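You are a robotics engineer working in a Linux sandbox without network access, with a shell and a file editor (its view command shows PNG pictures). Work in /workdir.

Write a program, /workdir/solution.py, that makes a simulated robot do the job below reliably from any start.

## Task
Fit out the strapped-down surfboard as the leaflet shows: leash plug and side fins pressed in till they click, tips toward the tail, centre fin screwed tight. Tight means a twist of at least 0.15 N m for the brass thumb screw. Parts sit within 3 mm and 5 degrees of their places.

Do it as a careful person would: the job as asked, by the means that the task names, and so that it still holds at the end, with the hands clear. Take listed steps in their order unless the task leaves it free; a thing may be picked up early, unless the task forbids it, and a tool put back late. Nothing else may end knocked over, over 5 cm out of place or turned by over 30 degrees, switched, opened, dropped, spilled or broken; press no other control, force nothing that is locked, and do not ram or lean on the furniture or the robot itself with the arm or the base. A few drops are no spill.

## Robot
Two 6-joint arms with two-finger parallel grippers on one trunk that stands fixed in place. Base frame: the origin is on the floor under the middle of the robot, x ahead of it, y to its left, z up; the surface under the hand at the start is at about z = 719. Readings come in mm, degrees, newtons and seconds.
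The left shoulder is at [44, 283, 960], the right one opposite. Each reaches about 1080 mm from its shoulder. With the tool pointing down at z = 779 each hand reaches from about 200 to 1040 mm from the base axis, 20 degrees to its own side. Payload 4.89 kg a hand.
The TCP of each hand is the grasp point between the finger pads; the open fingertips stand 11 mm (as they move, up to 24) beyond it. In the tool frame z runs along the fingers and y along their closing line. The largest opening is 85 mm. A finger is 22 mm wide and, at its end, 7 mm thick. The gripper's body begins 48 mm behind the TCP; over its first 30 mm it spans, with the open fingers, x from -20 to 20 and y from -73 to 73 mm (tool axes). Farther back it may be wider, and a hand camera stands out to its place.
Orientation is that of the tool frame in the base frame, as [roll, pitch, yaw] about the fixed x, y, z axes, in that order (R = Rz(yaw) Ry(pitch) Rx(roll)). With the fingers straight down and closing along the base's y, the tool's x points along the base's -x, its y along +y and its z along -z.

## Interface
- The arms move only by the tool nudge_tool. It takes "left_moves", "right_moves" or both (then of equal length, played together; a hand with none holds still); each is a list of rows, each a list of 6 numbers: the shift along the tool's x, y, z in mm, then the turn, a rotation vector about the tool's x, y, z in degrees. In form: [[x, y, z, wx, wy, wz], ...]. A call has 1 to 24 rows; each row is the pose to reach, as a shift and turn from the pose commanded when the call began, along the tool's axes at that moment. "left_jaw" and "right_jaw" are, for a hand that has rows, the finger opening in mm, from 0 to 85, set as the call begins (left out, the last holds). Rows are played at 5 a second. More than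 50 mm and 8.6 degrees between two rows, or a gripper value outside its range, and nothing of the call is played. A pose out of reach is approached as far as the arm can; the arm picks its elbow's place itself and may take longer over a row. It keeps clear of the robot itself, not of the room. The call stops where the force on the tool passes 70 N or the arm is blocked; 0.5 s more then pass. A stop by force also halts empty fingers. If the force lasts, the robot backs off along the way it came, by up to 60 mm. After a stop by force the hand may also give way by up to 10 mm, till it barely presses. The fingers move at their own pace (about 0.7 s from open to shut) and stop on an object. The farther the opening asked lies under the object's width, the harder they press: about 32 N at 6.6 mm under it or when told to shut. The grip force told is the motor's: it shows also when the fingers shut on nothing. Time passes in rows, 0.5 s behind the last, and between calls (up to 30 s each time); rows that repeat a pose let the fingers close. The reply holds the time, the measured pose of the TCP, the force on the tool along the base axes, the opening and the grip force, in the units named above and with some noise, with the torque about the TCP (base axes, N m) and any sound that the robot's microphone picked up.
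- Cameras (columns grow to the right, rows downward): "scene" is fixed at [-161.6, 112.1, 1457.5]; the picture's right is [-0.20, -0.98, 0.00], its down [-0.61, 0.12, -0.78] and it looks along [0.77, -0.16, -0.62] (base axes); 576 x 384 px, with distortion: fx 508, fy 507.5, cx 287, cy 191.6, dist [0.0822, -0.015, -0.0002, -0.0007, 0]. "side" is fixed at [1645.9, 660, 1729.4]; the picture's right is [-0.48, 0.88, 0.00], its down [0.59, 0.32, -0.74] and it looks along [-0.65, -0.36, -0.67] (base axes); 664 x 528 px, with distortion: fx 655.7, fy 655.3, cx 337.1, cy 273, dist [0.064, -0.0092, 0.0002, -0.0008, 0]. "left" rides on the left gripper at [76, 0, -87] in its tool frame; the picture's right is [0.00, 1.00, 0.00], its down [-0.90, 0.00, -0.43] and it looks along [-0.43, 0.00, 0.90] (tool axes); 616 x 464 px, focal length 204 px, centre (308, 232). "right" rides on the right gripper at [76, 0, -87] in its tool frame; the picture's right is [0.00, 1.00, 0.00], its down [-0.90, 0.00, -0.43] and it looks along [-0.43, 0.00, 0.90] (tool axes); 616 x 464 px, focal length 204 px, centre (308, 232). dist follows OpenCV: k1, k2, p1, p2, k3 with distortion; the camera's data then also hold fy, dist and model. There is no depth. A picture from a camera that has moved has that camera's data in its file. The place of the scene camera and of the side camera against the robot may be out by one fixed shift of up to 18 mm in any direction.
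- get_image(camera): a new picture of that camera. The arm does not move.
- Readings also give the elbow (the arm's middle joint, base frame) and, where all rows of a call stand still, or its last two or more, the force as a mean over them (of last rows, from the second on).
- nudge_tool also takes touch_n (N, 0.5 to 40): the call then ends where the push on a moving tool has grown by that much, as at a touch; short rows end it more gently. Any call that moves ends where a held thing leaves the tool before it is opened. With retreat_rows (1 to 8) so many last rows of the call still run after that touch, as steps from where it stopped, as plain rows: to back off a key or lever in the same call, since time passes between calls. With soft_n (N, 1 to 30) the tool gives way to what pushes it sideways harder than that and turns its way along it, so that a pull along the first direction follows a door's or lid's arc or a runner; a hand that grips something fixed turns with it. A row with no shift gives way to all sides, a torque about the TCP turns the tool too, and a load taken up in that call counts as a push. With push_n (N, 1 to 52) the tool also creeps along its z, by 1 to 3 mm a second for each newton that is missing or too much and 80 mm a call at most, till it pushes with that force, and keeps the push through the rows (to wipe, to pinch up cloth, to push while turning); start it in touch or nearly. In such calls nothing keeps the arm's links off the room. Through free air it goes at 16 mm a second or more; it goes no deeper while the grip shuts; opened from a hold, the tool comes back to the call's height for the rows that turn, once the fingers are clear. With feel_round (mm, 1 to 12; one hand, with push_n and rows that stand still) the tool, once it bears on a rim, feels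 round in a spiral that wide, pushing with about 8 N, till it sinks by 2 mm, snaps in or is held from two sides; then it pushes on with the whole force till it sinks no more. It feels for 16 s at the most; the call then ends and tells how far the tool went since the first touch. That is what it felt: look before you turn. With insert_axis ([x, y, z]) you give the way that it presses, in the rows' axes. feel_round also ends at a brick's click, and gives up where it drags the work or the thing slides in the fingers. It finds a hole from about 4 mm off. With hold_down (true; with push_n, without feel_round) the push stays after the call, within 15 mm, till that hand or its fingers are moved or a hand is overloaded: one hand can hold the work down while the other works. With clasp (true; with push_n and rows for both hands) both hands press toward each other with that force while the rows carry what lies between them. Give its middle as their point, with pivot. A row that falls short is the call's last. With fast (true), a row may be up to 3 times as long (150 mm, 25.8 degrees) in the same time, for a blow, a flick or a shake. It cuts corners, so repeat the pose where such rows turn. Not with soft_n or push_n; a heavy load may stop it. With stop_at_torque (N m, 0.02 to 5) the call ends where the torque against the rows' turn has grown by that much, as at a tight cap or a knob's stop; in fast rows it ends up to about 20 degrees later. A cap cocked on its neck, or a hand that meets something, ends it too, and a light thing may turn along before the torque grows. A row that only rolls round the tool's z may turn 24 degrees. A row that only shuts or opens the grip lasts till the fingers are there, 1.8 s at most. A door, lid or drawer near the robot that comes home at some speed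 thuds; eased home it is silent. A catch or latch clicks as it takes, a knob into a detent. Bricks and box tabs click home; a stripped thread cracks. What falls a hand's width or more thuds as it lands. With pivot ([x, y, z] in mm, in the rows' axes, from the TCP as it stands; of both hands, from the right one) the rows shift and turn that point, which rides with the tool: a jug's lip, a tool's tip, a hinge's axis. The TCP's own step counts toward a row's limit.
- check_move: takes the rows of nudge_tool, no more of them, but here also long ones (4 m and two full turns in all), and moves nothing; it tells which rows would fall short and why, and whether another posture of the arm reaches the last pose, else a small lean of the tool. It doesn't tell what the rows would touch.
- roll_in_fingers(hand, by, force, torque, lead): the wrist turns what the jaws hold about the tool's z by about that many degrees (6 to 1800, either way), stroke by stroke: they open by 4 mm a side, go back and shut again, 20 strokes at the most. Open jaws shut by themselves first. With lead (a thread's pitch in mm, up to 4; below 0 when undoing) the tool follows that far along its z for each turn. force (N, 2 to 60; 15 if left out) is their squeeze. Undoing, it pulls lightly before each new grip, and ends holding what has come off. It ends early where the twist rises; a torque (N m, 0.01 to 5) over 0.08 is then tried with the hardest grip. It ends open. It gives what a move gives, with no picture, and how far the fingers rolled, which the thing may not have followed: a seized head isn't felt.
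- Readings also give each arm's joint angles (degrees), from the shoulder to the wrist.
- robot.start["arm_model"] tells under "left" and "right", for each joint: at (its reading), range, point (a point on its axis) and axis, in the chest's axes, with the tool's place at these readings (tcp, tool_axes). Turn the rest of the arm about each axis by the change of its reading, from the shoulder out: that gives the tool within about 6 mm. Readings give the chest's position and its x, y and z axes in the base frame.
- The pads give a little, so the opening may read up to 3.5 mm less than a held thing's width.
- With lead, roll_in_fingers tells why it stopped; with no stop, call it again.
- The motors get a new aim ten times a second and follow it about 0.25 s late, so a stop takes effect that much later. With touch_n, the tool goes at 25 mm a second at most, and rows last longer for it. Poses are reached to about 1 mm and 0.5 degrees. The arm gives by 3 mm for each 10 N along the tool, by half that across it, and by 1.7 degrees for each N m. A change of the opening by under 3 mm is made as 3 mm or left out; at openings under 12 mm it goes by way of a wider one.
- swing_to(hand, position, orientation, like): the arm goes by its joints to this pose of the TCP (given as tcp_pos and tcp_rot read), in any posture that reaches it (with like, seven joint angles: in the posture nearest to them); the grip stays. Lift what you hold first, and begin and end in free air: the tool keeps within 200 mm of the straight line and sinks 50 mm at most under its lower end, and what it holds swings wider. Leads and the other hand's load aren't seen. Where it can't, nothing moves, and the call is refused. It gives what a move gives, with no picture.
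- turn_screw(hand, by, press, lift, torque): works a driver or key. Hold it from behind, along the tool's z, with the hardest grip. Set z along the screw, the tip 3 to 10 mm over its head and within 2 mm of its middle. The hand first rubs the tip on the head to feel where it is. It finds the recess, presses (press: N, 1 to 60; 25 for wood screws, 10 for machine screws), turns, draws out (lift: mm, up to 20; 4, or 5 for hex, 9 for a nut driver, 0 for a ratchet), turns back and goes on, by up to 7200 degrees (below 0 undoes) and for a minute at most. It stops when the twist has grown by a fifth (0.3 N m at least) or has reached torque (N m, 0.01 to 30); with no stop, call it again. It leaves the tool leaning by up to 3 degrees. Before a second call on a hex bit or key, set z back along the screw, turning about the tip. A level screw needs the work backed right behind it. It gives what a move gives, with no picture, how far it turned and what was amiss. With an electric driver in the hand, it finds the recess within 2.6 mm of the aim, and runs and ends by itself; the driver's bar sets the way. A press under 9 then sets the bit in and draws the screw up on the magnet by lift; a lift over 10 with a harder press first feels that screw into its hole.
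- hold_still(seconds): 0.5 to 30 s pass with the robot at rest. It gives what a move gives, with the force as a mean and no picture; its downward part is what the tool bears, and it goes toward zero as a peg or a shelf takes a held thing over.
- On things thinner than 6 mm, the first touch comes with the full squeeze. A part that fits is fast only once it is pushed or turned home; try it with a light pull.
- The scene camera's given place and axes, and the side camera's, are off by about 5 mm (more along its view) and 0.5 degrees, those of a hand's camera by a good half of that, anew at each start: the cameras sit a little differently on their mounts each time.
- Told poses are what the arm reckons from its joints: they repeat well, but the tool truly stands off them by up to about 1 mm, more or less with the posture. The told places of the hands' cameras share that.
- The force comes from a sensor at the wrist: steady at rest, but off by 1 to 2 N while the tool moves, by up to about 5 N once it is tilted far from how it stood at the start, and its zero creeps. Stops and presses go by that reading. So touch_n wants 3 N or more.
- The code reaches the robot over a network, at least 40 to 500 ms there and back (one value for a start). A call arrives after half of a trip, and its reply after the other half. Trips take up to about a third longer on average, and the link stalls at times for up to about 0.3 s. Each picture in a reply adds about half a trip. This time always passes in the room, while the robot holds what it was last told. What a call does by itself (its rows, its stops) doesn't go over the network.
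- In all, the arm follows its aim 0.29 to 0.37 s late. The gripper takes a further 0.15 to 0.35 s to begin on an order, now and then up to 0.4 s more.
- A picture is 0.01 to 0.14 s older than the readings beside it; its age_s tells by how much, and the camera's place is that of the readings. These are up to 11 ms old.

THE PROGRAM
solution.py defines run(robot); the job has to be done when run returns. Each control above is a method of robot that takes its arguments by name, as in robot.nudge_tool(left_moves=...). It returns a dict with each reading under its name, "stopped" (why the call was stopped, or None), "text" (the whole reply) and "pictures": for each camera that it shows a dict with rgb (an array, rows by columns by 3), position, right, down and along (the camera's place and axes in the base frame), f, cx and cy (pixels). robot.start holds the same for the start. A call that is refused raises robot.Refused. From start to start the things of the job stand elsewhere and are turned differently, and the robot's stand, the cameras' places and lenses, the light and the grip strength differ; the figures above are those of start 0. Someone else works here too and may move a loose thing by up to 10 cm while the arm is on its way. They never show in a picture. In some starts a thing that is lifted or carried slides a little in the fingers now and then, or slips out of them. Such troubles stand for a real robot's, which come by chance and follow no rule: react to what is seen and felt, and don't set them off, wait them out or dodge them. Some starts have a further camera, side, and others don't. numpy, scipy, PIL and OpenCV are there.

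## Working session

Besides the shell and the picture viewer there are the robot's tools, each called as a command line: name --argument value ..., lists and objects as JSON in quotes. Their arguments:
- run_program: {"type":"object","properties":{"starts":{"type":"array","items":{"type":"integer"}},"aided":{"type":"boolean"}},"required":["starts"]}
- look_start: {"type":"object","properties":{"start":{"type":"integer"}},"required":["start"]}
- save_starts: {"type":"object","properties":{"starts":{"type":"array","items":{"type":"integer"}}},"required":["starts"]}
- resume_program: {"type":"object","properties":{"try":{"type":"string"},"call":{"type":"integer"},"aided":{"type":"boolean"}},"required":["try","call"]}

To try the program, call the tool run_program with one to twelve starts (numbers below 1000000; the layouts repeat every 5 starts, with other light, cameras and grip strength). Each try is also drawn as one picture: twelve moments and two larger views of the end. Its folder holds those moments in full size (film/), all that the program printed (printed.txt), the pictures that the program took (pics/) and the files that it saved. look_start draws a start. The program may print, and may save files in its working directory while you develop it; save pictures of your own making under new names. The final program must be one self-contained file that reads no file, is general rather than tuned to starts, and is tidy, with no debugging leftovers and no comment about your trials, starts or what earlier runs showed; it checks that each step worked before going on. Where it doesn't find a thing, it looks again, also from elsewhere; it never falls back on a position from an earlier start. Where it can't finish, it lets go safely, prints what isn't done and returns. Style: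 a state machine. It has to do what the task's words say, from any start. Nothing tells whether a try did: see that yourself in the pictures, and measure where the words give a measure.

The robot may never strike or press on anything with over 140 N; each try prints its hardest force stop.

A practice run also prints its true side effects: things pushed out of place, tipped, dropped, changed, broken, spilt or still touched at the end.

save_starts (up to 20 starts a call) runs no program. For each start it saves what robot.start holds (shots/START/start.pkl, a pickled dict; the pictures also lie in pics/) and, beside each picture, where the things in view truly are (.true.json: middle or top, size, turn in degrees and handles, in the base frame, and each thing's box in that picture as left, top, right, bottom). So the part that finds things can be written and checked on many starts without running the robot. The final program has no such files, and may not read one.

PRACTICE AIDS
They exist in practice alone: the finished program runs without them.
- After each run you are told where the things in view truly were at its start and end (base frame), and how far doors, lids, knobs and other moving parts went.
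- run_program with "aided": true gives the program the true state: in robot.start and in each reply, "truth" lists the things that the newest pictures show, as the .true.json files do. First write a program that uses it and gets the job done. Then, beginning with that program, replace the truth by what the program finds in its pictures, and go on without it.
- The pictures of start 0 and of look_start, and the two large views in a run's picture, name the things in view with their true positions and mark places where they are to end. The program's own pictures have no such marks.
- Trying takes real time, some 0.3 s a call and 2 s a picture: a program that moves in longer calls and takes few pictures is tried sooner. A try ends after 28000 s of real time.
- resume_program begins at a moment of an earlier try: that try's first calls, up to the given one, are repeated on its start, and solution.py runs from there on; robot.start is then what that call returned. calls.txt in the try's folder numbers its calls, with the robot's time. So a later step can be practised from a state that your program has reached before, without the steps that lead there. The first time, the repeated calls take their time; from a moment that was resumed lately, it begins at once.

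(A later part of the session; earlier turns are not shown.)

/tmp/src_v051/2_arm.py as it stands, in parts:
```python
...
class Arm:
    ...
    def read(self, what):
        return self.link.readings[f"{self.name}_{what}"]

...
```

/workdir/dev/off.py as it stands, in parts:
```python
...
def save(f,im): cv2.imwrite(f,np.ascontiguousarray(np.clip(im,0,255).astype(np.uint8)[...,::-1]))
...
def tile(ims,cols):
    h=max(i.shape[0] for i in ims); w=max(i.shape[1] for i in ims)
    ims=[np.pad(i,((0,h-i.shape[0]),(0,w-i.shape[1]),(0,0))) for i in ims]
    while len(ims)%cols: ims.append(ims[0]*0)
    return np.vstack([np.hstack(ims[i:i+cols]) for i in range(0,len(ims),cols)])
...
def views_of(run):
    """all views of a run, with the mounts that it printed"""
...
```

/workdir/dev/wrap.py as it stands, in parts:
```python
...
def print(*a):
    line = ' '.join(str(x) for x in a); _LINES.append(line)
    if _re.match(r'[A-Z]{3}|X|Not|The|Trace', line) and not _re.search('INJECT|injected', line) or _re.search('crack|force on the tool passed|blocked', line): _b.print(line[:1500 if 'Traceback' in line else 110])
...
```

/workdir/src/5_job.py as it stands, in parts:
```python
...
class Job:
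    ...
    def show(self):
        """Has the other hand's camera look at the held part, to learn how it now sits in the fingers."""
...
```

```bash
cd /workdir && cat dev/off.py && cat dev/ed.py && cat dev/build.sh && grep -n "shown\|touches too\|SHOW\|expect" runs/053_start136/dbg.txt | head -80
```

```text
import sys,pickle,json,time,types,glob
for f in sorted(glob.glob('/workdir/src/*.py')): exec(compile(open(f).read(),f,'exec'))
np.set_printoptions(precision=2,suppress=True,linewidth=170)
def save(f,im): cv2.imwrite(f,np.ascontiguousarray(np.clip(im,0,255).astype(np.uint8)[...,::-1]))
def overlay(view,pts,scale=2,crop=None,col=(0,255,0)):
    px=view.project(pts); im=view.rgb.copy(); im[view.hidden>0]=im[view.hidden>0]*0.7+(0,0,40)
    x0=y0=0
    if crop:
        c=np.median(px,axis=0).astype(int); x0=int(np.clip(c[0]-crop,0,im.shape[1]-2*crop)); y0=int(np.clip(c[1]-crop,0,im.shape[0]-2*crop)); im=im[y0:y0+2*crop,x0:x0+2*crop]
    im=np.ascontiguousarray(np.clip(cv2.resize(im,None,fx=scale,fy=scale,interpolation=cv2.INTER_CUBIC),0,255).astype(np.uint8))
    for p in (px-(x0,y0)+0.5)*scale-0.5:
        if abs(p).max()<1e4: cv2.circle(im,(int(round(p[0])),int(round(p[1]))),1,col,-1)
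    return im
def tile(ims,cols):
    h=max(i.shape[0] for i in ims); w=max(i.shape[1] for i in ims)
    ims=[np.pad(i,((0,h-i.shape[0]),(0,w-i.shape[1]),(0,0))) for i in ims]
    while len(ims)%cols: ims.append(ims[0]*0)
    return np.vstack([np.hstack(ims[i:i+cols]) for i in range(0,len(ims),cols)])
def old_views(run,mount=(0.3,-3.7,-1.2,0,-0.39,0)):
    s=pickle.load(open('/workdir/shots/0/start.pkl','rb')); link=Link(types.SimpleNamespace(start=s)); arms={n:Arm(link,n) for n in('left','right')}
    arms['left'].mount=pose(*mount); arms['left'].calibrated=True
    V=[]
    for d in pickle.load(open(f'/workdir/runs/{run}_start0/shots.pkl','rb')):
        link.readings=d['reading']; v=View(d,arms[d['hand']]); v.tag=d['tag']; v.truth=d['truth']; v.reading=d['reading']; V.append(v)
    return V,arms
def load(run):
    log=pickle.load(open(glob.glob(f'/workdir/runs/{run}/log.pkl')[0],'rb'))
    for n,kw,r,st in log:
        if isinstance(r,dict):
            for p in r['pictures'].values(): p['rgb']=cv2.imdecode(np.frombuffer(p['rgb'],np.uint8),1)
    return log
class End(BaseException): pass
class Replay:
    class Refused(Exception): pass
    def __init__(s,log,upto=None): s.log=log; s.start=log[0][2]; s.n=0; s.upto=upto or len(log)-1
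    def __getattr__(s,name):
        def f(**kw):
            s.n+=1
            if s.n>s.upto or s.log[s.n][0]!=name: raise End(s.n)
            if isinstance(s.log[s.n][2],str): raise s.Refused(s.log[s.n][2])
            return s.log[s.n][2]
        return f
def views_of(run):
    """all views of a run, with the mounts that it printed"""
    import re
    log=load(run); link=Link(types.SimpleNamespace(start=log[0][2])); arms={n:Arm(link,n) for n in('left','right')}; V={}; boards={}
    for l in open((glob.glob(f'/workdir/runs/{run}/dbg.txt')+[f'/workdir/runs/{run}/printed.txt'])[0]):
        m=re.match(r'(left|right) \[(.*?)\].*\[(.*?)\]',l)
        if m: a=arms[m[1]]; a.mount=pose(*map(float,m[2].split()[:6])); a.calibrated=True; boards[m[1]]=pose(*map(float,m[3].split()))
    k={'left':0,'right':0}
    for i,(n,kw,r,st) in enumerate(log):
        if isinstance(r,str): continue
        if 'left_tcp_pos' in r: link.readings=r
        if n=='get_image':
            c=kw['camera']; v=View(r['pictures'][c],arms.get(c)); v.state=st; v.truth=r.get('truth'); v.name=c; v.n=i; V[i]=v
            if c in k:
                k[c]+=1
                if k[c]==2 and c in boards: v.balance(boards[c]); arms[c].gains=v.gains
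    return V,boards,log
def truth_of(*a): return ''
def expect(*a): return ''
def replay(run,upto=None,quiet=True,stop_at_trouble=0):
    """runs the job on a log; returns the job and the traceback frames' locals at the n-th trouble"""
    import io,contextlib
    log=load(run); job=Job(Replay(log,upto)); state=State.SURVEY; k=0; frames={}
    with contextlib.redirect_stdout(io.StringIO() if quiet else sys.stdout):
        while state is not State.DONE:
            try: state=getattr(job,state.name.lower())()
            except (Trouble,End) as e:
                k+=1
                if isinstance(e,End) or k==stop_at_trouble:
                    tb=e.__traceback__
                    while tb: frames[tb.tb_frame.f_code.co_name]=dict(tb.tb_frame.f_locals); tb=tb.tb_next
                    break
                state=job.after_trouble_in(state)
    return job,frames
def why(b,arm,goal,opening,part=None,held=None):
    start=arm.aim; print('start',six(start),'goal',six(goal))
    st=[start]+arm.sweep(start,goal)
    for t in [start]+rows_through(st,60):
        p=arm.posture(t); print('  ',t[:3,3],t[:3,2],'slack %.0f roll %.0f'%(p.slack,p.roll),p.easy,'room %.0f'%b.room(arm,[t],opening,part,held))

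def sub(f,a,b):
    s=open(f).read(); assert s.count(a)==1,(f,a,s.count(a)); open(f,'w').write(s.replace(a,b))
def cut(f,a,b,new):
    s=open(f).read(); i=s.index(a); j=s.index(b,i) if b else len(s); open(f,'w').write(s[:i]+new+s[j:])
BASE,ARM,VIS,PLAN,JOB=('/workdir/src/'+f for f in ('1_base.py','2_arm.py','3_vision.py','4_plan.py','5_job.py'))
#!/bin/bash
# build.sh [final | extra files]
cd /workdir
if [ "$1" = final ]; then cat src/*.py | grep -v '# DBG$' > solution.py; else cat src/*.py "$@" dev/wrap.py > solution.py; fi
python3 -c "
import ast;ast.parse(open('solution.py').read());exec(open('solution.py').read(),{})" && wc -l solution.py
25:  expect E[727.  197.  834.2] y58.3 t0.3 f825.9 24.1 T[726 196 835] y-120 t0 f826
55:  expect E[791.7 300.5 900.4] y-121.9 t0.2 f825.6 6.1 T[791 300 898] y-122 t0 f822
98:  expect E[833.6 367.4 840.8] y138.2 t0.2 f826.0 23.1 T[834 367 841] y-152 t0 f826
125:  expect E[993.9 370.9 889.4] y-121.9 t0.1 f826.0 4.4 T[994 370 889] y-122 t0 f826
152:  shown [ 17.07   0.   -18.9    0.    -0.1   -0.  ] 0.56 48 3 E[756.1 498.8 895.4] y-122.1 t0.1 f831.9 T[772 512 874] y-122 t9 f810
154:  expect E[765.1 513.1 890.6] y-121.6 t0.1 f827.1 3.1 T[780 526 869] y-120 t9 f805
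159:ENTER: the orange side fin touches too early
162:  shown [-3.36 -0.16 -4.43  0.    0.15  0.  ] 0.6 52 3 E[766.5 515.8 909.6] y-121.6 t0.1 f846.2 T[779 527 892] y-119 t8 f829
164:  expect E[764.9 513.4 889.7] y-122.1 t0.1 f826.3 3.1 T[777 524 872] y-119 t7 f809
169:ENTER: the orange side fin touches too early
172:  shown [-7.71  0.17 -6.42 -0.    0.37 -0.  ] 0.57 49 3 E[768.9 519.1 907.8] y-122.1 t0.4 f844.2 T[777 524 896] y-118 t7 f833
174:  expect E[765.  513.  889.8] y-121.6 t0.3 f826.2 3.1 T[772 518 878] y-118 t6 f813
179:ENTER: the orange side fin touches too early
182:  shown [-4.61  0.28 -4.3  -0.    1.82 -0.  ] 0.65 57 3 E[766.7 515.1 909.7] y-121.6 t1.5 f845.5 T[772 519 903] y-118 t5 f839
184:  expect E[764.9 513.7 889.5] y-122.1 t0.4 f825.9 3.1 T[770 517 882] y-118 t5 f817
189:ENTER: the orange side fin touches too early
192:  shown [-3.91  0.19 -1.67  0.    1.68  0.  ] 0.76 66 3 E[766.2 515.5 912.6] y-122.1 t1.6 f848.4 T[770 518 907] y-118 t4 f844
194:  expect E[764.8 513.8 889.2] y-121.6 t0.3 f825.7 2.7 T[768 516 884] y-118 t3 f818
199:ENTER: the orange side fin touches too early
202:  shown [-0.51  0.   -1.91  0.   -0.35 -0.  ] 0.83 75 3 E[764.6 513.9 912.6] y-121.9 t0.3 f848.9 T[767 516 909] y-119 t2 f843
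204:  expect E[765.  512.9 889.7] y-121.9 t0.3 f826.2 2.7 T[767 515 886] y-119 t2 f821
209:ENTER: the orange side fin touches too early
212:  shown [-1.41 -0.   -2.15  0.   -0.23 -0.  ] 0.87 77 3 E[766.3 514.3 912.1] y-121.9 t0.3 f848.6 T[767 515 910] y-120 t1 f845
214:  expect E[765.5 513.1 889.4] y-122.0 t0.1 f826.0 2.7 T[766 514 888] y-120 t1 f823
221:ENTER: the orange side fin touches too early
224:  shown [ 0.38 -0.03 -0.05 -0.   -0.15 -0.  ] 0.87 78 3 E[763.4 513.  914.3] y-122.0 t0.1 f850.8 T[764 514 912] y-120 t1 f847
226:  expect E[764.9 512.8 889.7] y-122.0 t0.1 f826.2 2.7 T[765 514 888] y-120 t1 f822
237:ENTER: the orange side fin touches too early
240:  shown [-0.15  0.36 -1.05 -0.   -0.19  0.  ] 0.9 82 3 E[763.4 514.5 913.4] y-121.9 t0.2 f849.8 T[764 515 912] y-121 t1 f847
242:  expect E[764.8 513.  889.6] y-121.9 t0.2 f826.0 2.4 T[765 513 888] y-121 t1 f823
258:  expect E[765.2 513.1 889.5] y-121.8 t0.1 f826.1 4.4 T[765 513 873] y-122 t0 f810
286:  expect E[894.4 258.8 878.9] y-122.0 t0.1 f826.2 5.1 T[894 259 880] y-123 t1 f826
309:  expect E[708.3 374.3 878.9] y-122.0 t0.0 f826.2 5.1 T[708 374 879] y-122 t0 f826
```

```bash
cd /workdir && cat src/3_vision.py
```

```text
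# -------------------------------------------------------------------------------- vision

Fit = namedtuple("Fit", "pose share count")


class View:
    """A picture with its camera."""

    def __init__(self, picture, arm=None):
        self.rgb = cv2.GaussianBlur(np.asarray(picture["rgb"], np.float32), (0, 0), 0.7)
        turn = Rotation.from_matrix(np.c_[picture["right"], picture["down"], picture["along"]])
        self.told = pose(*picture["position"], *turn.as_rotvec(degrees=True))
        self.focal = np.array([picture["f"], picture.get("fy", picture["f"])])
        self.centre = np.array([picture["cx"], picture["cy"]]) - 0.5
        self.bulge = picture.get("dist", (0, 0))[:2]
        self.camera, self.gains = self.told, np.ones(3)
        self.hidden = np.zeros(self.rgb.shape[:2], np.uint8)
        self._likeness = {}
        self.arm = arm  # DBG
        if arm:
            self.camera, self.gains = pose(*-arm.bias) @ self.told @ arm.mount, arm.gains
            self.hide_hand(arm)

    def _stretch(self, flat):
        square = np.minimum(np.sum(flat ** 2, axis=-1, keepdims=True), 2)
        return 1 + self.bulge[0] * square + self.bulge[1] * square ** 2

    def pixels(self, points):
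        """Where points given in the camera's frame show."""
        flat = points[..., :2] / np.maximum(points[..., 2:], 1)
        return flat * self._stretch(flat) * self.focal + self.centre

    def project(self, points):
        return self.pixels(apply(inv(self.camera), points))

    def on_level(self, pixels, height):
        """Where the rays of these pixels meet a level plane."""
        flat = (pixels - self.centre) / self.focal
        flat = flat / self._stretch(flat / self._stretch(flat))
        rays = np.c_[flat, np.ones(len(flat))] @ self.camera[:3, :3].T
        eye = self.camera[:3, 3]
        return eye + rays * (height - eye[2]) / np.minimum(rays[:, 2:], -1e-3)

    def hide(self, points, margin):
        """Leaves what lies behind these points out of all searches."""
        hull = cv2.convexHull(np.clip(self.project(points), -5000, 5000).round().astype(np.int32))
        cv2.fillConvexPoly(self.hidden, hull, 1)
        cv2.polylines(self.hidden, [hull], True, 1, 2 * margin)

    def hide_hand(self, arm):
        for block in hand_blocks(arm.opening):
            self.hide(apply(arm.tool, block), 3 if arm.calibrated else 10)

    def sample(self, pixels, image=None):
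        """The values at a grid of pixels, and whether each is in plain sight."""
        grid = np.clip(pixels, -9, 9999).astype(np.float32)
        values = cv2.remap(self.rgb if image is None else image, grid, None, cv2.INTER_LINEAR,
                           borderMode=cv2.BORDER_REPLICATE)
        return values, cv2.remap(self.hidden, grid, None, cv2.INTER_NEAREST, borderValue=1) == 0

    def balance(self, board):
        """Finds the gains that make the board's paint white in this camera."""
        spots = [(x, y, 0) for x in range(-330, 0, 30) for y in (-65, -40, 40, 65)]
        values, in_sight = self.sample(self.project(apply(board, spots))[None])
        values = values[in_sight]
        values = values[(values.min(axis=1) > 0.6 * values.max(axis=1)) & (values.min(axis=1) > 70)]
        if len(values) >= 8:
            self.gains = np.median(values.mean(axis=1, keepdims=True) / values, axis=0)
        return self.gains

    def likeness(self, shape):
        """From 0 to 1: how much each pixel looks like the paint of this part."""
        if shape not in self._likeness:
            hue, saturation, _ = cv2.split(cv2.cvtColor(np.float32(self.rgb * self.gains), cv2.COLOR_RGB2HSV))
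            astray = wrap(hue - shape.paint.hue) / shape.paint.width
            vivid = np.interp(saturation - shape.paint.dull, (-0.12, 0.05, 0.25), (0, 0.35, 1))
            self._likeness[shape] = np.float32(np.exp(-0.5 * astray ** 2) * vivid)
        return self._likeness[shape]


def dark_to_light(inner, outer):
    """Judges the edge of a dark flange on the white board."""
    return (outer.min(axis=-1) > 1.25 * inner.min(axis=-1) + 10) & (inner.min(axis=-1) > 0.5 * inner.max(axis=-1))


def hollow(inner, outer):
    """Judges the edge of the dark well in the plug."""
    return inner[..., 0] < 0.8 * outer[..., 0]


def any_edge(inner, outer):
    return np.ones(inner.shape[:2])


def paint_ends(colour):
    """Judges edges that have this colour inside and another one outside."""
    def tint(rgb):
        return (rgb + 4) / np.sum(rgb + 4, axis=-1, keepdims=True)

    def judge(inner, outer):
        near, far = (norm(tint(side) - tint(colour), axis=-1) for side in (inner, outer))
        return np.exp(-(near / 0.16) ** 2) * np.clip(0.25 + (far - near) / 0.06, 0.02, 1)
    return judge


def find_edges(view, to_camera, outline, judge, reach):
    """Seeks each sample of an outline within `reach` pixels.

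    Returns the points found, their pixels and normals, and how many samples were in sight.
    """
    points = outline[:, 0]
    at, ahead, outside = (view.pixels(apply(to_camera, points + 0.2 * shift))
                          for shift in (0, outline[:, 1], outline[:, 2]))
    along = unit(ahead - at)
    normal = along[:, ::-1] * (1, -1)
    normal *= np.sign(np.sum(normal * (outside - at), axis=1, keepdims=True))
    steps = np.arange(-reach - 2.5, reach + 2.51, 0.5)
    grid = at[:, None] + steps[:, None] * normal[:, None]
    profile = np.mean([view.sample(grid + shift * along[:, None])[0] for shift in (-1, 0, 1)], axis=0)
    in_sight = view.sample(grid)[1]
    slope = profile[:, 6:-2] - profile[:, 2:-6]
    grey = slope.mean(axis=-1, keepdims=True)
    strength = norm(grey + 2 * (slope - grey), axis=-1)
    score = strength * judge(profile[:, :-8], profile[:, 8:]) * in_sight[:, :-8] * in_sight[:, 8:]
    score *= np.exp(-0.5 * (steps[4:-4] / reach) ** 2)
    peaks = (strength[:, 1:-1] >= strength[:, :-2]) & (strength[:, 1:-1] > strength[:, 2:])
    score = score[:, 1:-1] * peaks
    rows, best = np.arange(len(points)), score.argmax(axis=1)
    before, top, after = (strength[rows, best + i] for i in range(3))
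    shift = steps[5:-5][best] + 0.25 * (before - after) / np.minimum(before - 2 * top + after, -1e-6)
    found = score[rows, best] > 7
    pixels = at + shift[:, None] * normal
    return points[found], pixels[found], normal[found], int(in_sight[:, len(steps) // 2].sum())


def adjust(sightings, to_camera, spread, reaches):
    """Finds the numbers that lay outlines on the edges in the pictures.

    sightings: (view, outline, judge); to_camera(numbers, view) poses the outline; spread is how
    far from zero each number is expected.  Returns the numbers, and the share and the count of
    samples that then lie on an edge.
    """
    spread = np.r_[spread, 0.4]
    free = spread > 0
    scaled = np.zeros(free.sum())

    def numbers(values):
        full = np.zeros(len(spread))
        full[free] = values * spread[free]
        return full[:-1], full[-1]

    def misses(values):
        guess, bloom = numbers(values)
        poses = {view: to_camera(guess, view) for view in views}
        return np.concatenate([np.sum((view.pixels(apply(poses[view], points)) - pixels) * normal, axis=1) + bloom
                               for view, points, pixels, normal, _ in edges])

    def costs(values):
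        miss = misses(values) / softness
        return np.r_[np.sign(miss) * np.sqrt(np.log1p(miss ** 2)), values]

    views = {view for view, _, _ in sightings}
    for reach in reaches:
        softness = max(0.6, reach / 4)
        edges = [(view, *find_edges(view, to_camera(numbers(scaled)[0], view), outline, judge, reach))
                 for view, outline, judge in sightings]
        scaled = least_squares(costs, scaled, max_nfev=25).x
    count = int(np.sum(np.abs(misses(scaled)) < 0.6 * reaches[-1]))
    return numbers(scaled)[0], count / max(1, sum(edge[-1] for edge in edges)), count


def fit_pose(sightings, guess, spread, reaches, axes=None):
    """Refines the pose of a thing; spread is given along and about these axes, or else its own."""
    sightings = [sighting for sighting in sightings if len(sighting[1])]
    if not sightings:
        return Fit(guess, 0.0, 0)
    axes = guess if axes is None else axes
    within = inv(axes) @ guess
    change, share, count = adjust(
        sightings, lambda x, view: inv(view.camera) @ axes @ pose(*x) @ within, spread, reaches)
    return Fit(axes @ pose(*change) @ within, share, count)


def best_of(fits):
    """The fit with the most samples on an edge, less those that found none."""
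    return max(fits, key=lambda fit: fit.count * (2 - 1 / max(fit.share, 0.01)) - 1000 * (fit.share < 0.3))


def board_sightings(views):
    return [(view, BOARD_EDGES, dark_to_light) for view in views]


def fit_mount(views, guess):
    """How a hand's camera truly sits on its mount, and the level pose of the board that the views show."""
    found, share, count = adjust(
        board_sightings(views), lambda x, view: inv(view.told @ pose(*x[:6])) @ guess @ pose(*x[6:]),
        (3, 3, 4, 0.5, 0.5, 0.5, 8, 8, 8, 0.1, 0.1, 2), (14, 8, 4, 2, 2))
    return pose(*found[:6]), Fit(guess @ pose(*found[6:9], rz=found[11]), share, count)


def colour_of(view, shape, where):
    values, in_sight = view.sample(view.project(apply(where, shape.core))[None])
    return np.median(values[in_sight] if in_sight.any() else values[0], axis=0)


def face_in_sight(view, fin, where):
    in_sight = view.sample(view.project(apply(where, fin.core))[None])[1]
    return in_sight.mean() > 0.5 and abs(unit(apply(inv(where), view.camera[:3, 3]))[1]) > 0.45


def fit_part(views, shape, guess, spread, reaches, axes=None, floor=0.0):
    """Refines the pose of a part by what shows of it above the floor's height."""
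    sightings = []
    for view in views:
        eye = apply(inv(guess), view.camera[:3, 3])
        outline = shape.outline(eye)
        outline = outline[apply(guess, outline[:, 0])[:, 2] > floor]
        if isinstance(shape, Fin):
            sightings.append((view, outline, paint_ends(colour_of(view, shape, guess))))
        else:
            sightings.append((view, outline, any_edge))
            if unit(eye)[2] > 0.3:
                sightings.append((view, shape.ring, hollow if shape is PLUG else any_edge))
            elif unit(eye)[2] < -0.3 and shape is SCREW:
                sightings.append((view, ring_edges(-UP * shape.head, shape.radius - 0.7, 40), any_edge))
    return fit_pose(sightings, guess, spread, reaches, axes)


def fit_loose_fin(views, fin, guess, floor):
    """Refines the pose of a fin that stands, leans or lies on a floor of this height."""
    axes = pose(*apply(guess, fin.middle))
    fit = fit_part(views, fin, guess, (4, 4, 4, 4, 4, 4), (8, 4, 2.5), axes, (floor + 4) * (tilt(guess) < 60))
    flat, hovers = fin.flattened(fit.pose, floor), apply(fit.pose, fin.middle)[2] - floor
    lies_flat = abs(hovers) < 8 and gap(flat, fit.pose)[1] < (6 if hovers > 4 else 10)
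    return fit._replace(pose=flat) if lies_flat else fit


def fit_loose_round(views, shape, guess, floor, height_known=False):
    """Refines the pose of the plug or screw on a floor of this height; an upright plug gets the turn of its bar."""
    axes, rise = pose(*apply(guess, shape.middle)), 0.1 if height_known else 2
    lean, height = min(shape.rests, key=lambda rest: abs(rest[0] - tilt(guess)))
    if abs(lean - tilt(guess)) > 7:
        return fit_part(views, shape, guess, (3, 3, rise, 10, 10, 10), (9, 5, 3, 2), axes, floor - 1)
    guess = axes @ pose(0, 0, 0, *(lean - tilt(guess)) * unit(np.cross(UP, guess[:3, 2]))) @ inv(axes) @ guess
    fit = fit_part(views, shape, guess, (3, 3, rise, 0, 0, 15 * bool(lean % 180)), (6, 3, 2), axes, floor - 1)
    hovers = apply(fit.pose, shape.middle)[2] - floor - height
    where = raised(fit.pose, -hovers * (abs(hovers) < 2))
    return fit._replace(pose=where @ pose(rz=bar_turn(views, where) if shape is PLUG and lean == 0 else 0))


def paint_share(views, shape, where, spots):
    """How much these spots of a part at this pose would have its own colour in the pictures."""
    samples = [view.sample(view.project(apply(where, spots))[None], view.likeness(shape)) for view in views]
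    return sum(values[in_sight].sum() for values, in_sight in samples) / sum(1 + seen.sum() for _, seen in samples)


def board_near(view, board, place):
    """The board's pose as this picture shows it round a place on it, if enough flanges are in sight."""
    point = place[:3, 3] * (1, 1, 0)
    outline = BOARD_EDGES - [point, (0, 0, 0), (0, 0, 0)]
    outline = outline[norm(outline[:, 0], axis=1) < 130]
    fit = fit_pose([(view, outline, dark_to_light)], board @ pose(*point), (1.5, 1.5, 0.7, 0, 0, 0.3), (4, 2, 2))
    print('  board near', six(inv(board @ pose(*point)) @ fit.pose), round(fit.share, 2), fit.count)  # DBG
    return fit.pose @ pose(*-point) if fit.share > 0.6 and fit.count > 25 else board


def find_board(view, height):
    """Matches dark patches on white with the pattern of the flanges; its scale gives the height."""
    white = cv2.morphologyEx(view.rgb.min(axis=2), cv2.MORPH_CLOSE, np.ones((41, 41), np.uint8))
    dark = (view.rgb.max(axis=2) < 0.65 * white) & (white > 60) & (view.hidden == 0)
    count, labels, stats, _ = cv2.connectedComponentsWithStats(dark.astype(np.uint8))
    patches = []
    for label in range(1, count):
        if 12 < stats[label, cv2.CC_STAT_AREA] < 8000:
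            flat = view.on_level(np.argwhere(labels == label)[:, ::-1], height)[:, :2]
            middle, size, _ = cv2.minAreaRect(flat.astype(np.float32))
            if 18 < max(size) < 260 and 12 < min(size) < 60:
                patches.append((complex(*middle), max(size)))
    if len(patches) < 3:
        return None
    middles, lengths = (np.array(column) for column in zip(*patches))
    pattern = FLANGES[:, 0] + 1j * FLANGES[:, 1]
    best, match = 2.3, None
    for i, j in itertools.permutations(range(len(patches)), 2):
        for a, b in itertools.combinations(range(len(pattern)), 2):
            turn = (middles[i] - middles[j]) / (pattern[a] - pattern[b])
            if 0.65 < abs(turn) < 1.5:
                expected = (pattern - pattern[a]) * turn + middles[i]
                miss = np.abs(expected[:, None] - middles) + 0.5 * np.abs(FLANGES[:, 2:3] * abs(turn) - lengths)
                score = np.maximum(0, 1 - miss.min(axis=1) / 20).sum()
                if score > best:
                    best, match = score, (expected[0], turn)
    if match is None:
        return None
    cup, turn = match
    eye = view.camera[:3, 3]
    guess = pose(*(eye + ((cup.real, cup.imag, height) - eye) / abs(turn)), rz=np.angle(turn, deg=True))
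    fit = fit_pose(board_sightings([view]), guess, (10, 10, 10, 0, 0, 3), (5, 3, 2))
    return fit if fit.share > 0.5 and fit.count > 120 else None


def level_grid(frame, half, pitch):
    ticks = np.arange(-half, half + 0.01, pitch)
    x, y = np.meshgrid(ticks, ticks)
    return apply(frame, np.dstack([x, y, np.zeros_like(x)]))


def find_rack(views, around, half, pitch, turns):
    """Seeks a teal fin between side fins of either colour, on a level grid round a pose.

    Returns the rack's pose, the fin in each slot and a score from 0 to 1.
    """
    grid = level_grid(around, half + 150, pitch)
    evidence = {}
    for fin in (TEAL, ORANGE, YELLOW):
        paint = [view.likeness(fin) for view in views]
        evidence[fin] = []
        for spot in fin.core:
            values, in_sight = np.swapaxes([view.sample(view.project(grid + UP * spot[2]), image)
                                            for view, image in zip(views, paint)], 0, 1)
            doubt = 0.3
            mean = (np.sum(np.sqrt(values) * in_sight, axis=0) / (in_sight.sum(axis=0) + doubt)) ** 2
            evidence[fin].append(mean.astype(np.float32))

    def blade(fin, y, turn):
        shifts = apply(pose(rz=turn), fin.core + (0, y, 0))[:, :2] / pitch
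        return np.mean([cv2.warpAffine(layer, np.c_[np.eye(2), -shift], layer.shape)
                        for layer, shift in zip(evidence[fin], shifts)], axis=0)

    orders = [order[:2] + (TEAL,) + order[2:] for order in set(itertools.permutations((ORANGE, YELLOW) * 2))]
    best = (None, None, 0.0)
    for turn in turns:
        scores = {(fin, y): np.log(blade(fin, y, turn) + 0.02)
                  for y in RACK_SLOTS for fin in ((ORANGE, YELLOW) if y else (TEAL,))}
        for order in orders:
            total = np.exp((sum(scores[key] for key in zip(order, RACK_SLOTS)) + scores[TEAL, 0]) / 6)
            cell = np.unravel_index(total.argmax(), total.shape)
            if total[cell] > best[2]:
                best = placed(around @ pose(rz=turn), grid[cell]), order, total[cell]
    return best


def fit_rack(views, guess, stock, spread, reaches):
    """Refines the rack's pose by its bolts and by the fins in it; stock maps a slot's y to its fin."""
    bolts = np.vstack([ring_edges(bolt, 4, 12) for bolt in RACK_BOLTS])
    sightings = [(view, bolts, any_edge) for view in views]
    for view, (y, fin) in itertools.product(views, stock.items()):
        outline = fin.outline(apply(inv(guess @ pose(y=y)), view.camera[:3, 3]))
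        outline = outline[outline[:, 0, 2] > 0]
        if fin is TEAL:
            outline = np.vstack([outline, TONGUE_EDGES])
        sightings.append((view, outline + [(0, y, 0), (0, 0, 0), (0, 0, 0)],
                          paint_ends(colour_of(view, fin, guess @ pose(y=y)))))
    return fit_pose(sightings, guess, spread, reaches)


def round_spots(views, shape, ground):
    """The points of a grid over which two views see a patch like this round part, the likeliest first."""
    middles = ground + 12 * UP
    scores = []
    for view in views:
        ray = unit(middles - view.camera[:3, 3])
        across = unit(np.cross(ray, view.camera[:3, 1]))
        paint, bounded, painted = view.likeness(shape), 0, 0
        for x, y, _ in ring_edges((0, 0, 0), 1, 12)[:, 0]:
            outward = x * across + y * np.cross(ray, across)
            inner, outer = (view.project(middles + radius * outward) for radius in (8.5, 17))
            (within, in_sight), (around, _) = view.sample(inner), view.sample(outer)
            bounded += np.minimum(5 * norm(within - around, axis=-1) / (norm(around, axis=-1) + 20), 1) * in_sight / 12
            painted += view.sample(inner, paint)[0] * (1 - 0.5 * view.sample(outer, paint)[0]) / 12
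        scores.append(cv2.blur(bounded ** 3 * (0.1 + np.minimum(painted, 0.4)), (2, 2)))
    total = np.sort(scores, axis=0)[-2:].prod(axis=0)
    peaks = (total == ndimage.maximum_filter(total, 7)) & (total > 0.002)
    print('  spots', -np.sort(-total[peaks])[:6] * 100)  # DBG
    return ground[peaks][np.argsort(-total[peaks])]


def bar_turn(views, plug):
    """The turn of the plug's bright bar against the pose given."""
    turns, across = np.arange(-110, 110, 1.0), np.arange(-4, 4.1, 0.25)
    spots = np.array([[(x, y, -3.0) for x in (-7, -6, -5, -4, 4, 5, 6, 7)] for y in across])
    points = np.array([apply(plug @ pose(rz=turn), spots) for turn in turns])
    values = sum(view.sample(view.project(points).reshape(len(turns), -1, 2))[0] for view in views)
    light = values[..., 1:].reshape(len(turns), len(across), -1).mean(axis=2)
    return wrap(turns[ndimage.gaussian_filter(light, (5, 3), mode="constant").max(axis=1).argmax()], 180)


def resting_poses(shape, point, rests):
    """The poses of a round part on this point of the ground, for each tilt and height given."""
    return [pose(*point + UP * height, rz=turn) @ pose(ry=-lean) @ pose(*-shape.middle)
            for lean, height in rests for turn in range(0, 360, 30 if lean % 180 else 360)]


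def fin_poses(views, fin, ground, upright):
    """The likeliest poses of a fin that lies, leans or stands over a grid of points on the ground.

    Many poses climb at random toward having the fin's colour inside their outline and not round it.
    """
    chance = np.random.default_rng(0)
    paints = [np.float32(np.where(view.hidden, 0.3, view.likeness(fin))) for view in views]
    spots = np.vstack([fin.corners, fin.inside]) - fin.middle

    def contrast(middles, turns):
        points = middles[:, None] + spots @ turns.inv().as_matrix()
        total = 0
        for view, paint in zip(views, paints):
            outline, inside = np.split(view.project(points), [len(fin.corners)], axis=1)
            outward = (np.roll(outline, -1, axis=1) - np.roll(outline, 1, axis=1))[..., ::-1] * (1, -1)
            outward *= np.sign(np.sum(outward * outline, axis=(1, 2), keepdims=True))
            for sign, pixels in ((1, inside), (-1, outline + 3 * unit(outward))):
                total += sign * cv2.remap(paint, np.float32(pixels), None, cv2.INTER_LINEAR).mean(axis=1)
        return total / len(views)

    points = np.vstack([ground[::2, ::2] + UP * height for height in (4, 35, 55)])
    votes = sum(np.prod(view.sample(view.project(points), paint), axis=0) for view, paint in zip(views, paints))
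    weights = np.float64(votes).ravel() ** 6 + 1e-9
    count = 8000
    middles = chance.choice(points.reshape(-1, 3), 3 * count, p=weights / weights.sum())
    turns = Rotation.concatenate([
        Rotation.from_rotvec(chance.normal(0, 0.1, (count, 3))) * Rotation.from_matrix(upright[:3, :3]),
        Rotation.from_euler("xz", np.c_[chance.choice((-90, 90), count), chance.uniform(0, 360, count)], degrees=True),
        Rotation.from_quat(chance.normal(size=(count, 4)))])
    kept = (np.argsort(-contrast(middles, turns).reshape(3, count))[:, :60] + count * np.c_[0:3]).ravel()
    for stride in np.geomspace(12, 0.8, 40):
        brood = np.repeat(kept, 10)
        steps = chance.normal(size=(len(brood), 6)) * stride * (np.arange(len(brood)) % 10 > 0)[:, None]
        middles = middles[brood] + 0.6 * steps[:, :3]
        turns = Rotation.from_rotvec(steps[:, 3:], degrees=True) * turns[brood]
        scores = contrast(middles, turns)
        kept = scores.reshape(-1, 10).argmax(axis=1) + np.arange(0, len(brood), 10)
    poses = []
    for i in kept[np.argsort(-scores[kept])]:
        found = pose(*middles[i], *turns[i].as_rotvec(degrees=True)) @ pose(*-fin.middle)
        if scores[i] > 0.2 and all(sum(gap(found, other)) > 30 for other in poses):
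            poses.append(found)
            if len(poses) < 4: print('  fin pose', round(scores[i], 2), six(found))  # DBG
    return poses[:6]
```

```bash
cd /workdir && cat src/1_base.py
```

```text
"""Fits out a strapped-down surfboard in the order of its leaflet.

Leash plug, centre fin, thumb screw, the two orange fins, the two yellow fins.  A state
machine (class Job) takes each part through fetching, carrying, entering, fastening and
inspecting.  Lengths are in mm, angles in degrees, and poses are 4 x 4 matrices.

The frames of the board, the rack and the fins have x toward the tail and z up.
"""
import itertools
from collections import namedtuple
from enum import Enum, auto
from functools import lru_cache

import cv2
import numpy as np
from numpy.linalg import inv, norm
from scipy import ndimage
from scipy.optimize import least_squares
from scipy.spatial import cKDTree
from scipy.spatial.transform import Rotation


class Trouble(Exception):
    """A step did not work out."""


# ------------------------------------------------------------------------------ geometry

UP = np.array([0.0, 0.0, 1.0])


def pose(x=0.0, y=0.0, z=0.0, rx=0.0, ry=0.0, rz=0.0):
    """The pose with this shift and this rotation vector."""
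    matrix = np.eye(4)
    matrix[:3, :3] = Rotation.from_rotvec([rx, ry, rz], degrees=True).as_matrix()
    matrix[:3, 3] = x, y, z
    return matrix


def six(matrix):
    """The shift and the rotation vector of a pose."""
    return np.r_[matrix[:3, 3], Rotation.from_matrix(matrix[:3, :3]).as_rotvec(degrees=True)]


def apply(matrix, points):
    return np.asarray(points, float) @ matrix[:3, :3].T + matrix[:3, 3]


def raised(matrix, height):
    return pose(z=height) @ matrix


def placed(matrix, point):
    """The same orientation at another point."""
    return pose(*(point - matrix[:3, 3])) @ matrix


def between(first, second, share):
    return first @ pose(*(six(inv(first) @ second) * share))


def gap(first, second):
    """The distance and the angle from one pose to another."""
    change = six(inv(first) @ second)
    return norm(change[:3]), norm(change[3:])


def unit(vectors):
    return vectors / (norm(vectors, axis=-1, keepdims=True) + 1e-12)


def heading(vector):
    return np.degrees(np.arctan2(vector[1], vector[0]))


def tilt(matrix):
    return np.degrees(np.arccos(np.clip(matrix[2, 2], -1, 1)))


def wrap(angle, period=360.0):
    return (angle + period / 2) % period - period / 2


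DOWN = pose(ry=180)


# -------------------------------------------------------------------------------- shapes
# An outline is an array (n, 3, 3): for each sample its point, tangent and outward direction.

def line_edges(start, end, outward, spacing):
    start, end = np.array(start, float), np.array(end, float)
    count = max(1, round(norm(end - start) / spacing))
    return np.array([(start + (end - start) * (i + 0.5) / count, unit(end - start), outward)
                     for i in range(count)])


def ring_edges(centre, radius, count):
    angles = (np.arange(count) + 0.5) * 2 * np.pi / count
    outward = np.c_[np.cos(angles), np.sin(angles), np.zeros(count)]
    return np.stack([outward * radius + centre, np.cross(UP, outward), outward], axis=1)


def box_edges(x, y, length, width, corner):
    """The straight sides of a level rectangle with rounded corners."""
    a, b = length / 2, width / 2
    sides = []
    for s in (1, -1):
        sides.append(line_edges((x - a + corner, y + s * b, 0), (x + a - corner, y + s * b, 0), (0, s, 0), 5))
        sides.append(line_edges((x + s * a, y - b + corner, 0), (x + s * a, y + b - corner, 0), (s, 0, 0), 1.5))
    return np.vstack(sides)


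def profile_edges(corners, spacing):
    """A line through (x, z) corners that runs clockwise round a fin seen from -y."""
    return np.vstack([line_edges((a[0], 0, a[1]), (b[0], 0, b[1]),
                                 unit(np.array([a[1] - b[1], 0, b[0] - a[0]])), spacing)
                      for a, b in zip(corners, corners[1:])])


def silhouette(profile, thickness, eye):
    """The samples of a plate's profile that are not seen edge on, each on the face that bounds the plate."""
    outline = profile[np.abs(unit(eye - profile[:, 0])[:, 1]) > 0.28]
    facing = np.sum((eye - outline[:, 0]) * outline[:, 2], axis=1)
    outline[:, 0, 1] = -np.sign(facing * eye[1]) * thickness / 2
    return outline


# The hue of a paint, how far it may stray, and the saturation under which a pixel is too dull for it.
Paint = namedtuple("Paint", "hue width dull")


class Fin:
    """A fin; its origin is the middle of the blade's foot, with the tab below it.

    Of all parts: the foot lies `depth` under the origin and has surely entered its mouth once it
    is `entry` deep; the origin is `standing` over the board when stood in, and `seated` when home.
    """

    depth, entry, standing, seated = 15.0, 6.0, 1.2, 0.5

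    def __init__(self, name, paint, scale, half_tab, thickness, tongue=()):
        self.name, self.paint, self.half_tab, self.thickness = name, paint, half_tab, thickness
        self.chord, self.chord_width = pose(18 * scale[0], 0, 62 * scale[1], ry=20), 63 * scale[0]
        self.tip_chord, self.tip_width = pose(42.9 * scale[0], 0, 90.2 * scale[1], ry=43), 38 * scale[0]
        blade = BLADE * scale
        self.height = blade[:, 1].max()
        tab = [(half_tab, -3), (half_tab, -self.depth), (-half_tab, -self.depth), *(tongue or [(-half_tab, -3)])]
        self.blade_edges, self.tab_edges = profile_edges(blade, 5), profile_edges(tab, 3)
        self.corners = np.insert(np.vstack([blade, tab]), 1, 0, axis=1)
        self.core = self.height * np.array([(x, 0, z) for x, z in (
            (-0.3, 0.12), (-0.15, 0.35), (0.0, 0.55), (0.2, 0.7), (0.4, 0.82), (0.55, 0.91), (0.22, 0.45))])
        self.middle = self.height * np.array([0.08, 0, 0.4])
        self.balance = self.height * np.array([0.06, 0, 0.23])
        self.crown = self.blade_edges[:, 0]
        rim = np.vstack([self.blade_edges, self.tab_edges[::2]])
        self.inside = np.vstack([self.core, rim[::3, 0] - 4 * rim[::3, 2]])
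        self.hull = np.vstack([self.middle + (rim[::skip, 0] - self.middle) * share
                               for skip, share in ((1, 1), (2, 0.75), (3, 0.5), (6, 0.25))])

    def outline(self, eye):
        return np.vstack([silhouette(self.blade_edges, 3.0, eye), silhouette(self.tab_edges, self.thickness, eye)])

    def flattened(self, where, floor):
        """The pose nearest to this one in which the fin lies flat on a floor of this height."""
        normal = UP * np.copysign(1, where[2, 1])
        along = unit(np.cross(normal, where[:3, 2]) + where[:3, 0] * (1, 1, 0))
        return pose(*where[:2, 3], floor + self.thickness / 2, rz=heading(along)) @ pose(rx=90 * normal[2])


class Round:
    """The plug or the screw; its origin is the middle of its top face, which shows a sharp ring.

    drums: radius, top and bottom of the head and of what lies below it.
    rests: for each way that it can lie, its tilt and the height of the head's middle.
    """

    def __init__(self, name, paint, ring, drums, rests, entry, standing, seated):
        self.name, self.paint, self.drums, self.rests = name, paint, drums, rests
        self.depth, self.entry, self.standing, self.seated = -drums[-1][2], entry, standing, seated
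        self.radius, self.head = drums[0][0], -drums[0][2]
        self.ring = ring_edges((0, 0, 0), ring, 40)
        self.core = ring_edges((0, 0, 0), 10.3, 9)[:, 0]
        self.middle = self.balance = -UP * self.head / 2
        self.crown = np.vstack([ring_edges((0, 0, z), self.radius, 12)[:, 0] for z in drums[0][1:]])
        self.hull = np.vstack([self.crown, -UP * self.depth])

    def outline(self, eye):
        """The drums' sides and the bounding half of each rim, but for what the head hides."""
        pieces = []
        across = unit(np.cross(UP, eye))
        for radius, top, bottom in self.drums:
            for z, end in ((top, 1), (bottom, -1)):
                rim = ring_edges((0, 0, z), radius, round(2 * radius))
                facing = np.sum(unit(eye - rim[:, 0]) * rim[:, 2], axis=1)
                pieces.append(rim[facing < 0 if end * (eye[2] - z) > 0 else facing > 0.2])
            if abs(unit(eye)[2]) < 0.75:
                pieces += [line_edges(out * radius + UP * top, out * radius + UP * bottom, out, 2.5)
                           for out in (across, -across)]
        outline = np.vstack(pieces)
        rays = outline[:, :1] + unit(eye - outline[:, :1]) * np.arange(2, 40, 2)[:, None]
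        in_head = (norm(rays[..., :2], axis=2) < self.radius - 0.5) & (rays[..., 2] < -2) & (rays[..., 2] > -self.head)
        return outline[~in_head.any(axis=1)]


BLADE = np.array([(-54.8, 0), (-45.1, 18.4), (-33.7, 38.3), (-19.9, 57.8), (-7.8, 71.3), (9.7, 86.4), (23.8, 95.3),
                  (40.9, 103.4), (56.5, 108.5), (69, 112.4), (75.8, 110.5), (77.3, 105.2), (70.9, 97.6), (61, 87.5),
                  (53, 77.7), (45.2, 63.1), (42.5, 47.9), (42.6, 33.4), (47.5, 14.4), (57.1, 0)])
ORANGE = Fin("orange side fin", Paint(17, 8, 0.45), (1, 1), 44, 6.6)
YELLOW = Fin("yellow side fin", Paint(43, 7, 0.5), (0.795, 0.811), 35, 6.6)
TEAL = Fin("teal centre fin", Paint(190, 22, 0.2), (1.073, 1.2), 50, 8.8, [(-50, -8), (-100, -8), (-100, -2)])
PLUG = Round("leash plug", Paint(2, 10, 0.3), 8.9, drums=[(11.9, -1.5, -18)],
             rests=[(0, 9), (180, 9), (90, 11.9)], entry=2.8, standing=14.0, seated=2.5)
SCREW = Round("thumb screw", Paint(39, 10, 0.35), 10.8, drums=[(11.9, -1.5, -12), (5.5, -12, -19), (2, -19, -31)],
              rests=[(0, 13), (180, 6), (90, 11.9), (62, 13.3)], entry=4.0, standing=23.0, seated=18.2)
COCKED = [(lean, 7) for lean in (25, 50, 72, 115, 145)]

# The centre fin's tab runs on ahead of its blade as a tongue with the screw's hole.
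TONGUE_EDGES = np.vstack([line_edges((-98, s * 4.4, -2), (-60, s * 4.4, -2), (0, s, 0), 3) for s in (1, -1)]
                         + [line_edges((-100, -3, -2), (-100, 3, -2), (-1, 0, 0), 1),
                            ring_edges((-88, 0, -2), 2.3, 12) * [[1], [1], [-1]]])

# The board's origin is the middle of the plug's cup.  Flanges: x, y, length, width.
FLANGES = np.array([(0, 0, 35.8, 35.8), (-138.1, 0, 173.2, 31.5),
                    (-150, 110, 93.5, 29), (-150, -110, 93.5, 29),
                    (-300, 135, 111.4, 29), (-300, -135, 111.4, 29)])
BOARD_EDGES = np.vstack([ring_edges((0, 0, 0), FLANGES[0, 2] / 2, 32)]
                        + [box_edges(*flange, 9) for flange in FLANGES[1:]])
BOARD_PLAN = ((-1030, -800, -500, -320, -200, -110, -50, 10, 35), (60, 200, 218, 205, 185, 163, 141, 110, 85))
BOARD_THICKNESS = 55.0
BOARD_OVER_TABLE = 90.7
STRAP_ANCHOR = 233.0    # the straps are bolted to the table's edge, this far beside the board's middle

# The rack's origin is the foot of the blade in its middle slot.
RACK_SLOTS = (-106, -53, 0, 53, 106)
RACK_BOLTS = [(x, y, -1) for x in (-60.2, 60.2) for y in (-118.5, 118.5)]
RACK_SCREW = (-97, -102, 18)
RACK_PLAN = ((-110, 70), (-127, 127))
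RACK_OVER_TABLE = 19.0
```

```bash
cd /workdir && cat > dev/t_show2.py <<'E'
exec(open('/workdir/dev/off.py').read())
V,boards,log=views_of('053_start136')
ks=[k for k,v in V.items() if 'show' in str(v.state).lower()]
print([(k,V[k].name) for k in ks])
for k in ks[:3]:
    print(k,[ (t.get('name'),t.get('middle'),t.get('turn')) if isinstance(t,dict) else t for t in (V[k].truth or [])][:12])
save('/tmp/show.png',tile([np.clip(V[k].rgb,0,255).astype(np.uint8) for k in ks[:3]],2))
E
OMP_NUM_THREADS=1 python3 dev/t_show2.py; sed -n 140,160p runs/053_start136/dbg.txt
```

```text
[(200, 'right'), (202, 'right'), (203, 'left'), (214, 'right'), (216, 'right'), (217, 'left'), (228, 'right'), (230, 'right'), (231, 'left'), (242, 'right'), (244, 'right'), (245, 'left'), (256, 'right'), (258, 'right'), (259, 'left'), (270, 'right'), (272, 'right'), (273, 'left'), (284, 'right'), (286, 'right'), (287, 'left'), (302, 'right'), (304, 'right'), (305, 'left'), (326, 'right'), (328, 'right'), (329, 'left')]
200 [('teal centre fin', None, None), ('orange side fin', None, None), ('orange side fin', None, None), ('yellow side fin', None, None), ('yellow side fin', None, None), ('brass thumb screw', None, None), ('red leash plug', None, None)]
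202 [('teal centre fin', None, None), ('orange side fin', None, None), ('orange side fin', None, None), ('yellow side fin', None, None), ('yellow side fin', None, None), ('brass thumb screw', None, None), ('red leash plug', None, None)]
203 [('teal centre fin', None, None), ('orange side fin', None, None), ('orange side fin', None, None), ('yellow side fin', None, None), ('yellow side fin', None, None), ('brass thumb screw', None, None), ('red leash plug', None, None)]
== #186 t=696 choose
== #186 t=696 choose
near front fin left cost 211 g0 lean 0 0 to [-300. -135.    1.] final
== #186 t=696 locate
  located [-0.06  0.95  0.76  0.    0.   -0.04] 1.0 99
== #189 t=707 grasp
  shut 5.1 31.2 [-0.18  0.1  -0.07] [-0.07 -0.26  0.07 -0.1  -0.    0.  ]
== #192 t=717 carry
      #195 nudge_tool ["stopped in row 3 (left hand): the force on the tool changed by as much as was asked; the commanded pose now lies on the row's line, as far along as th"]
CARRY: the left arm stopped: stopped in row 3 (left hand): the force on the tool changed by as much as was asked; the commanded pose now lies on the row's line, as far along as the tool got
== #195 t=732 recover
== #196 t=735 show
  shown [ 17.07   0.   -18.9    0.    -0.1   -0.  ] 0.56 48 3 E[756.1 498.8 895.4] y-122.1 t0.1 f831.9 T[772 512 874] y-122 t9 f810
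== #203 t=753 carry
  expect E[765.1 513.1 890.6] y-121.6 t0.1 f827.1 3.1 T[780 526 869] y-120 t9 f805
  board near [ 0.43 -0.07  0.04  0.    0.    0.05] 0.59 24
== #208 t=787 enter
      #209 nudge_tool ["stopped in row 3 (left hand): the force on the tool changed by as much as was asked; the commanded pose now lies on the row's line, as far along as th"]
   aim [0. 0.] at [0.3  0.14] -21.1 F [ 0.09  0.09 -0.72] False
ENTER: the orange side fin touches too early
== #209 t=790 recover
```

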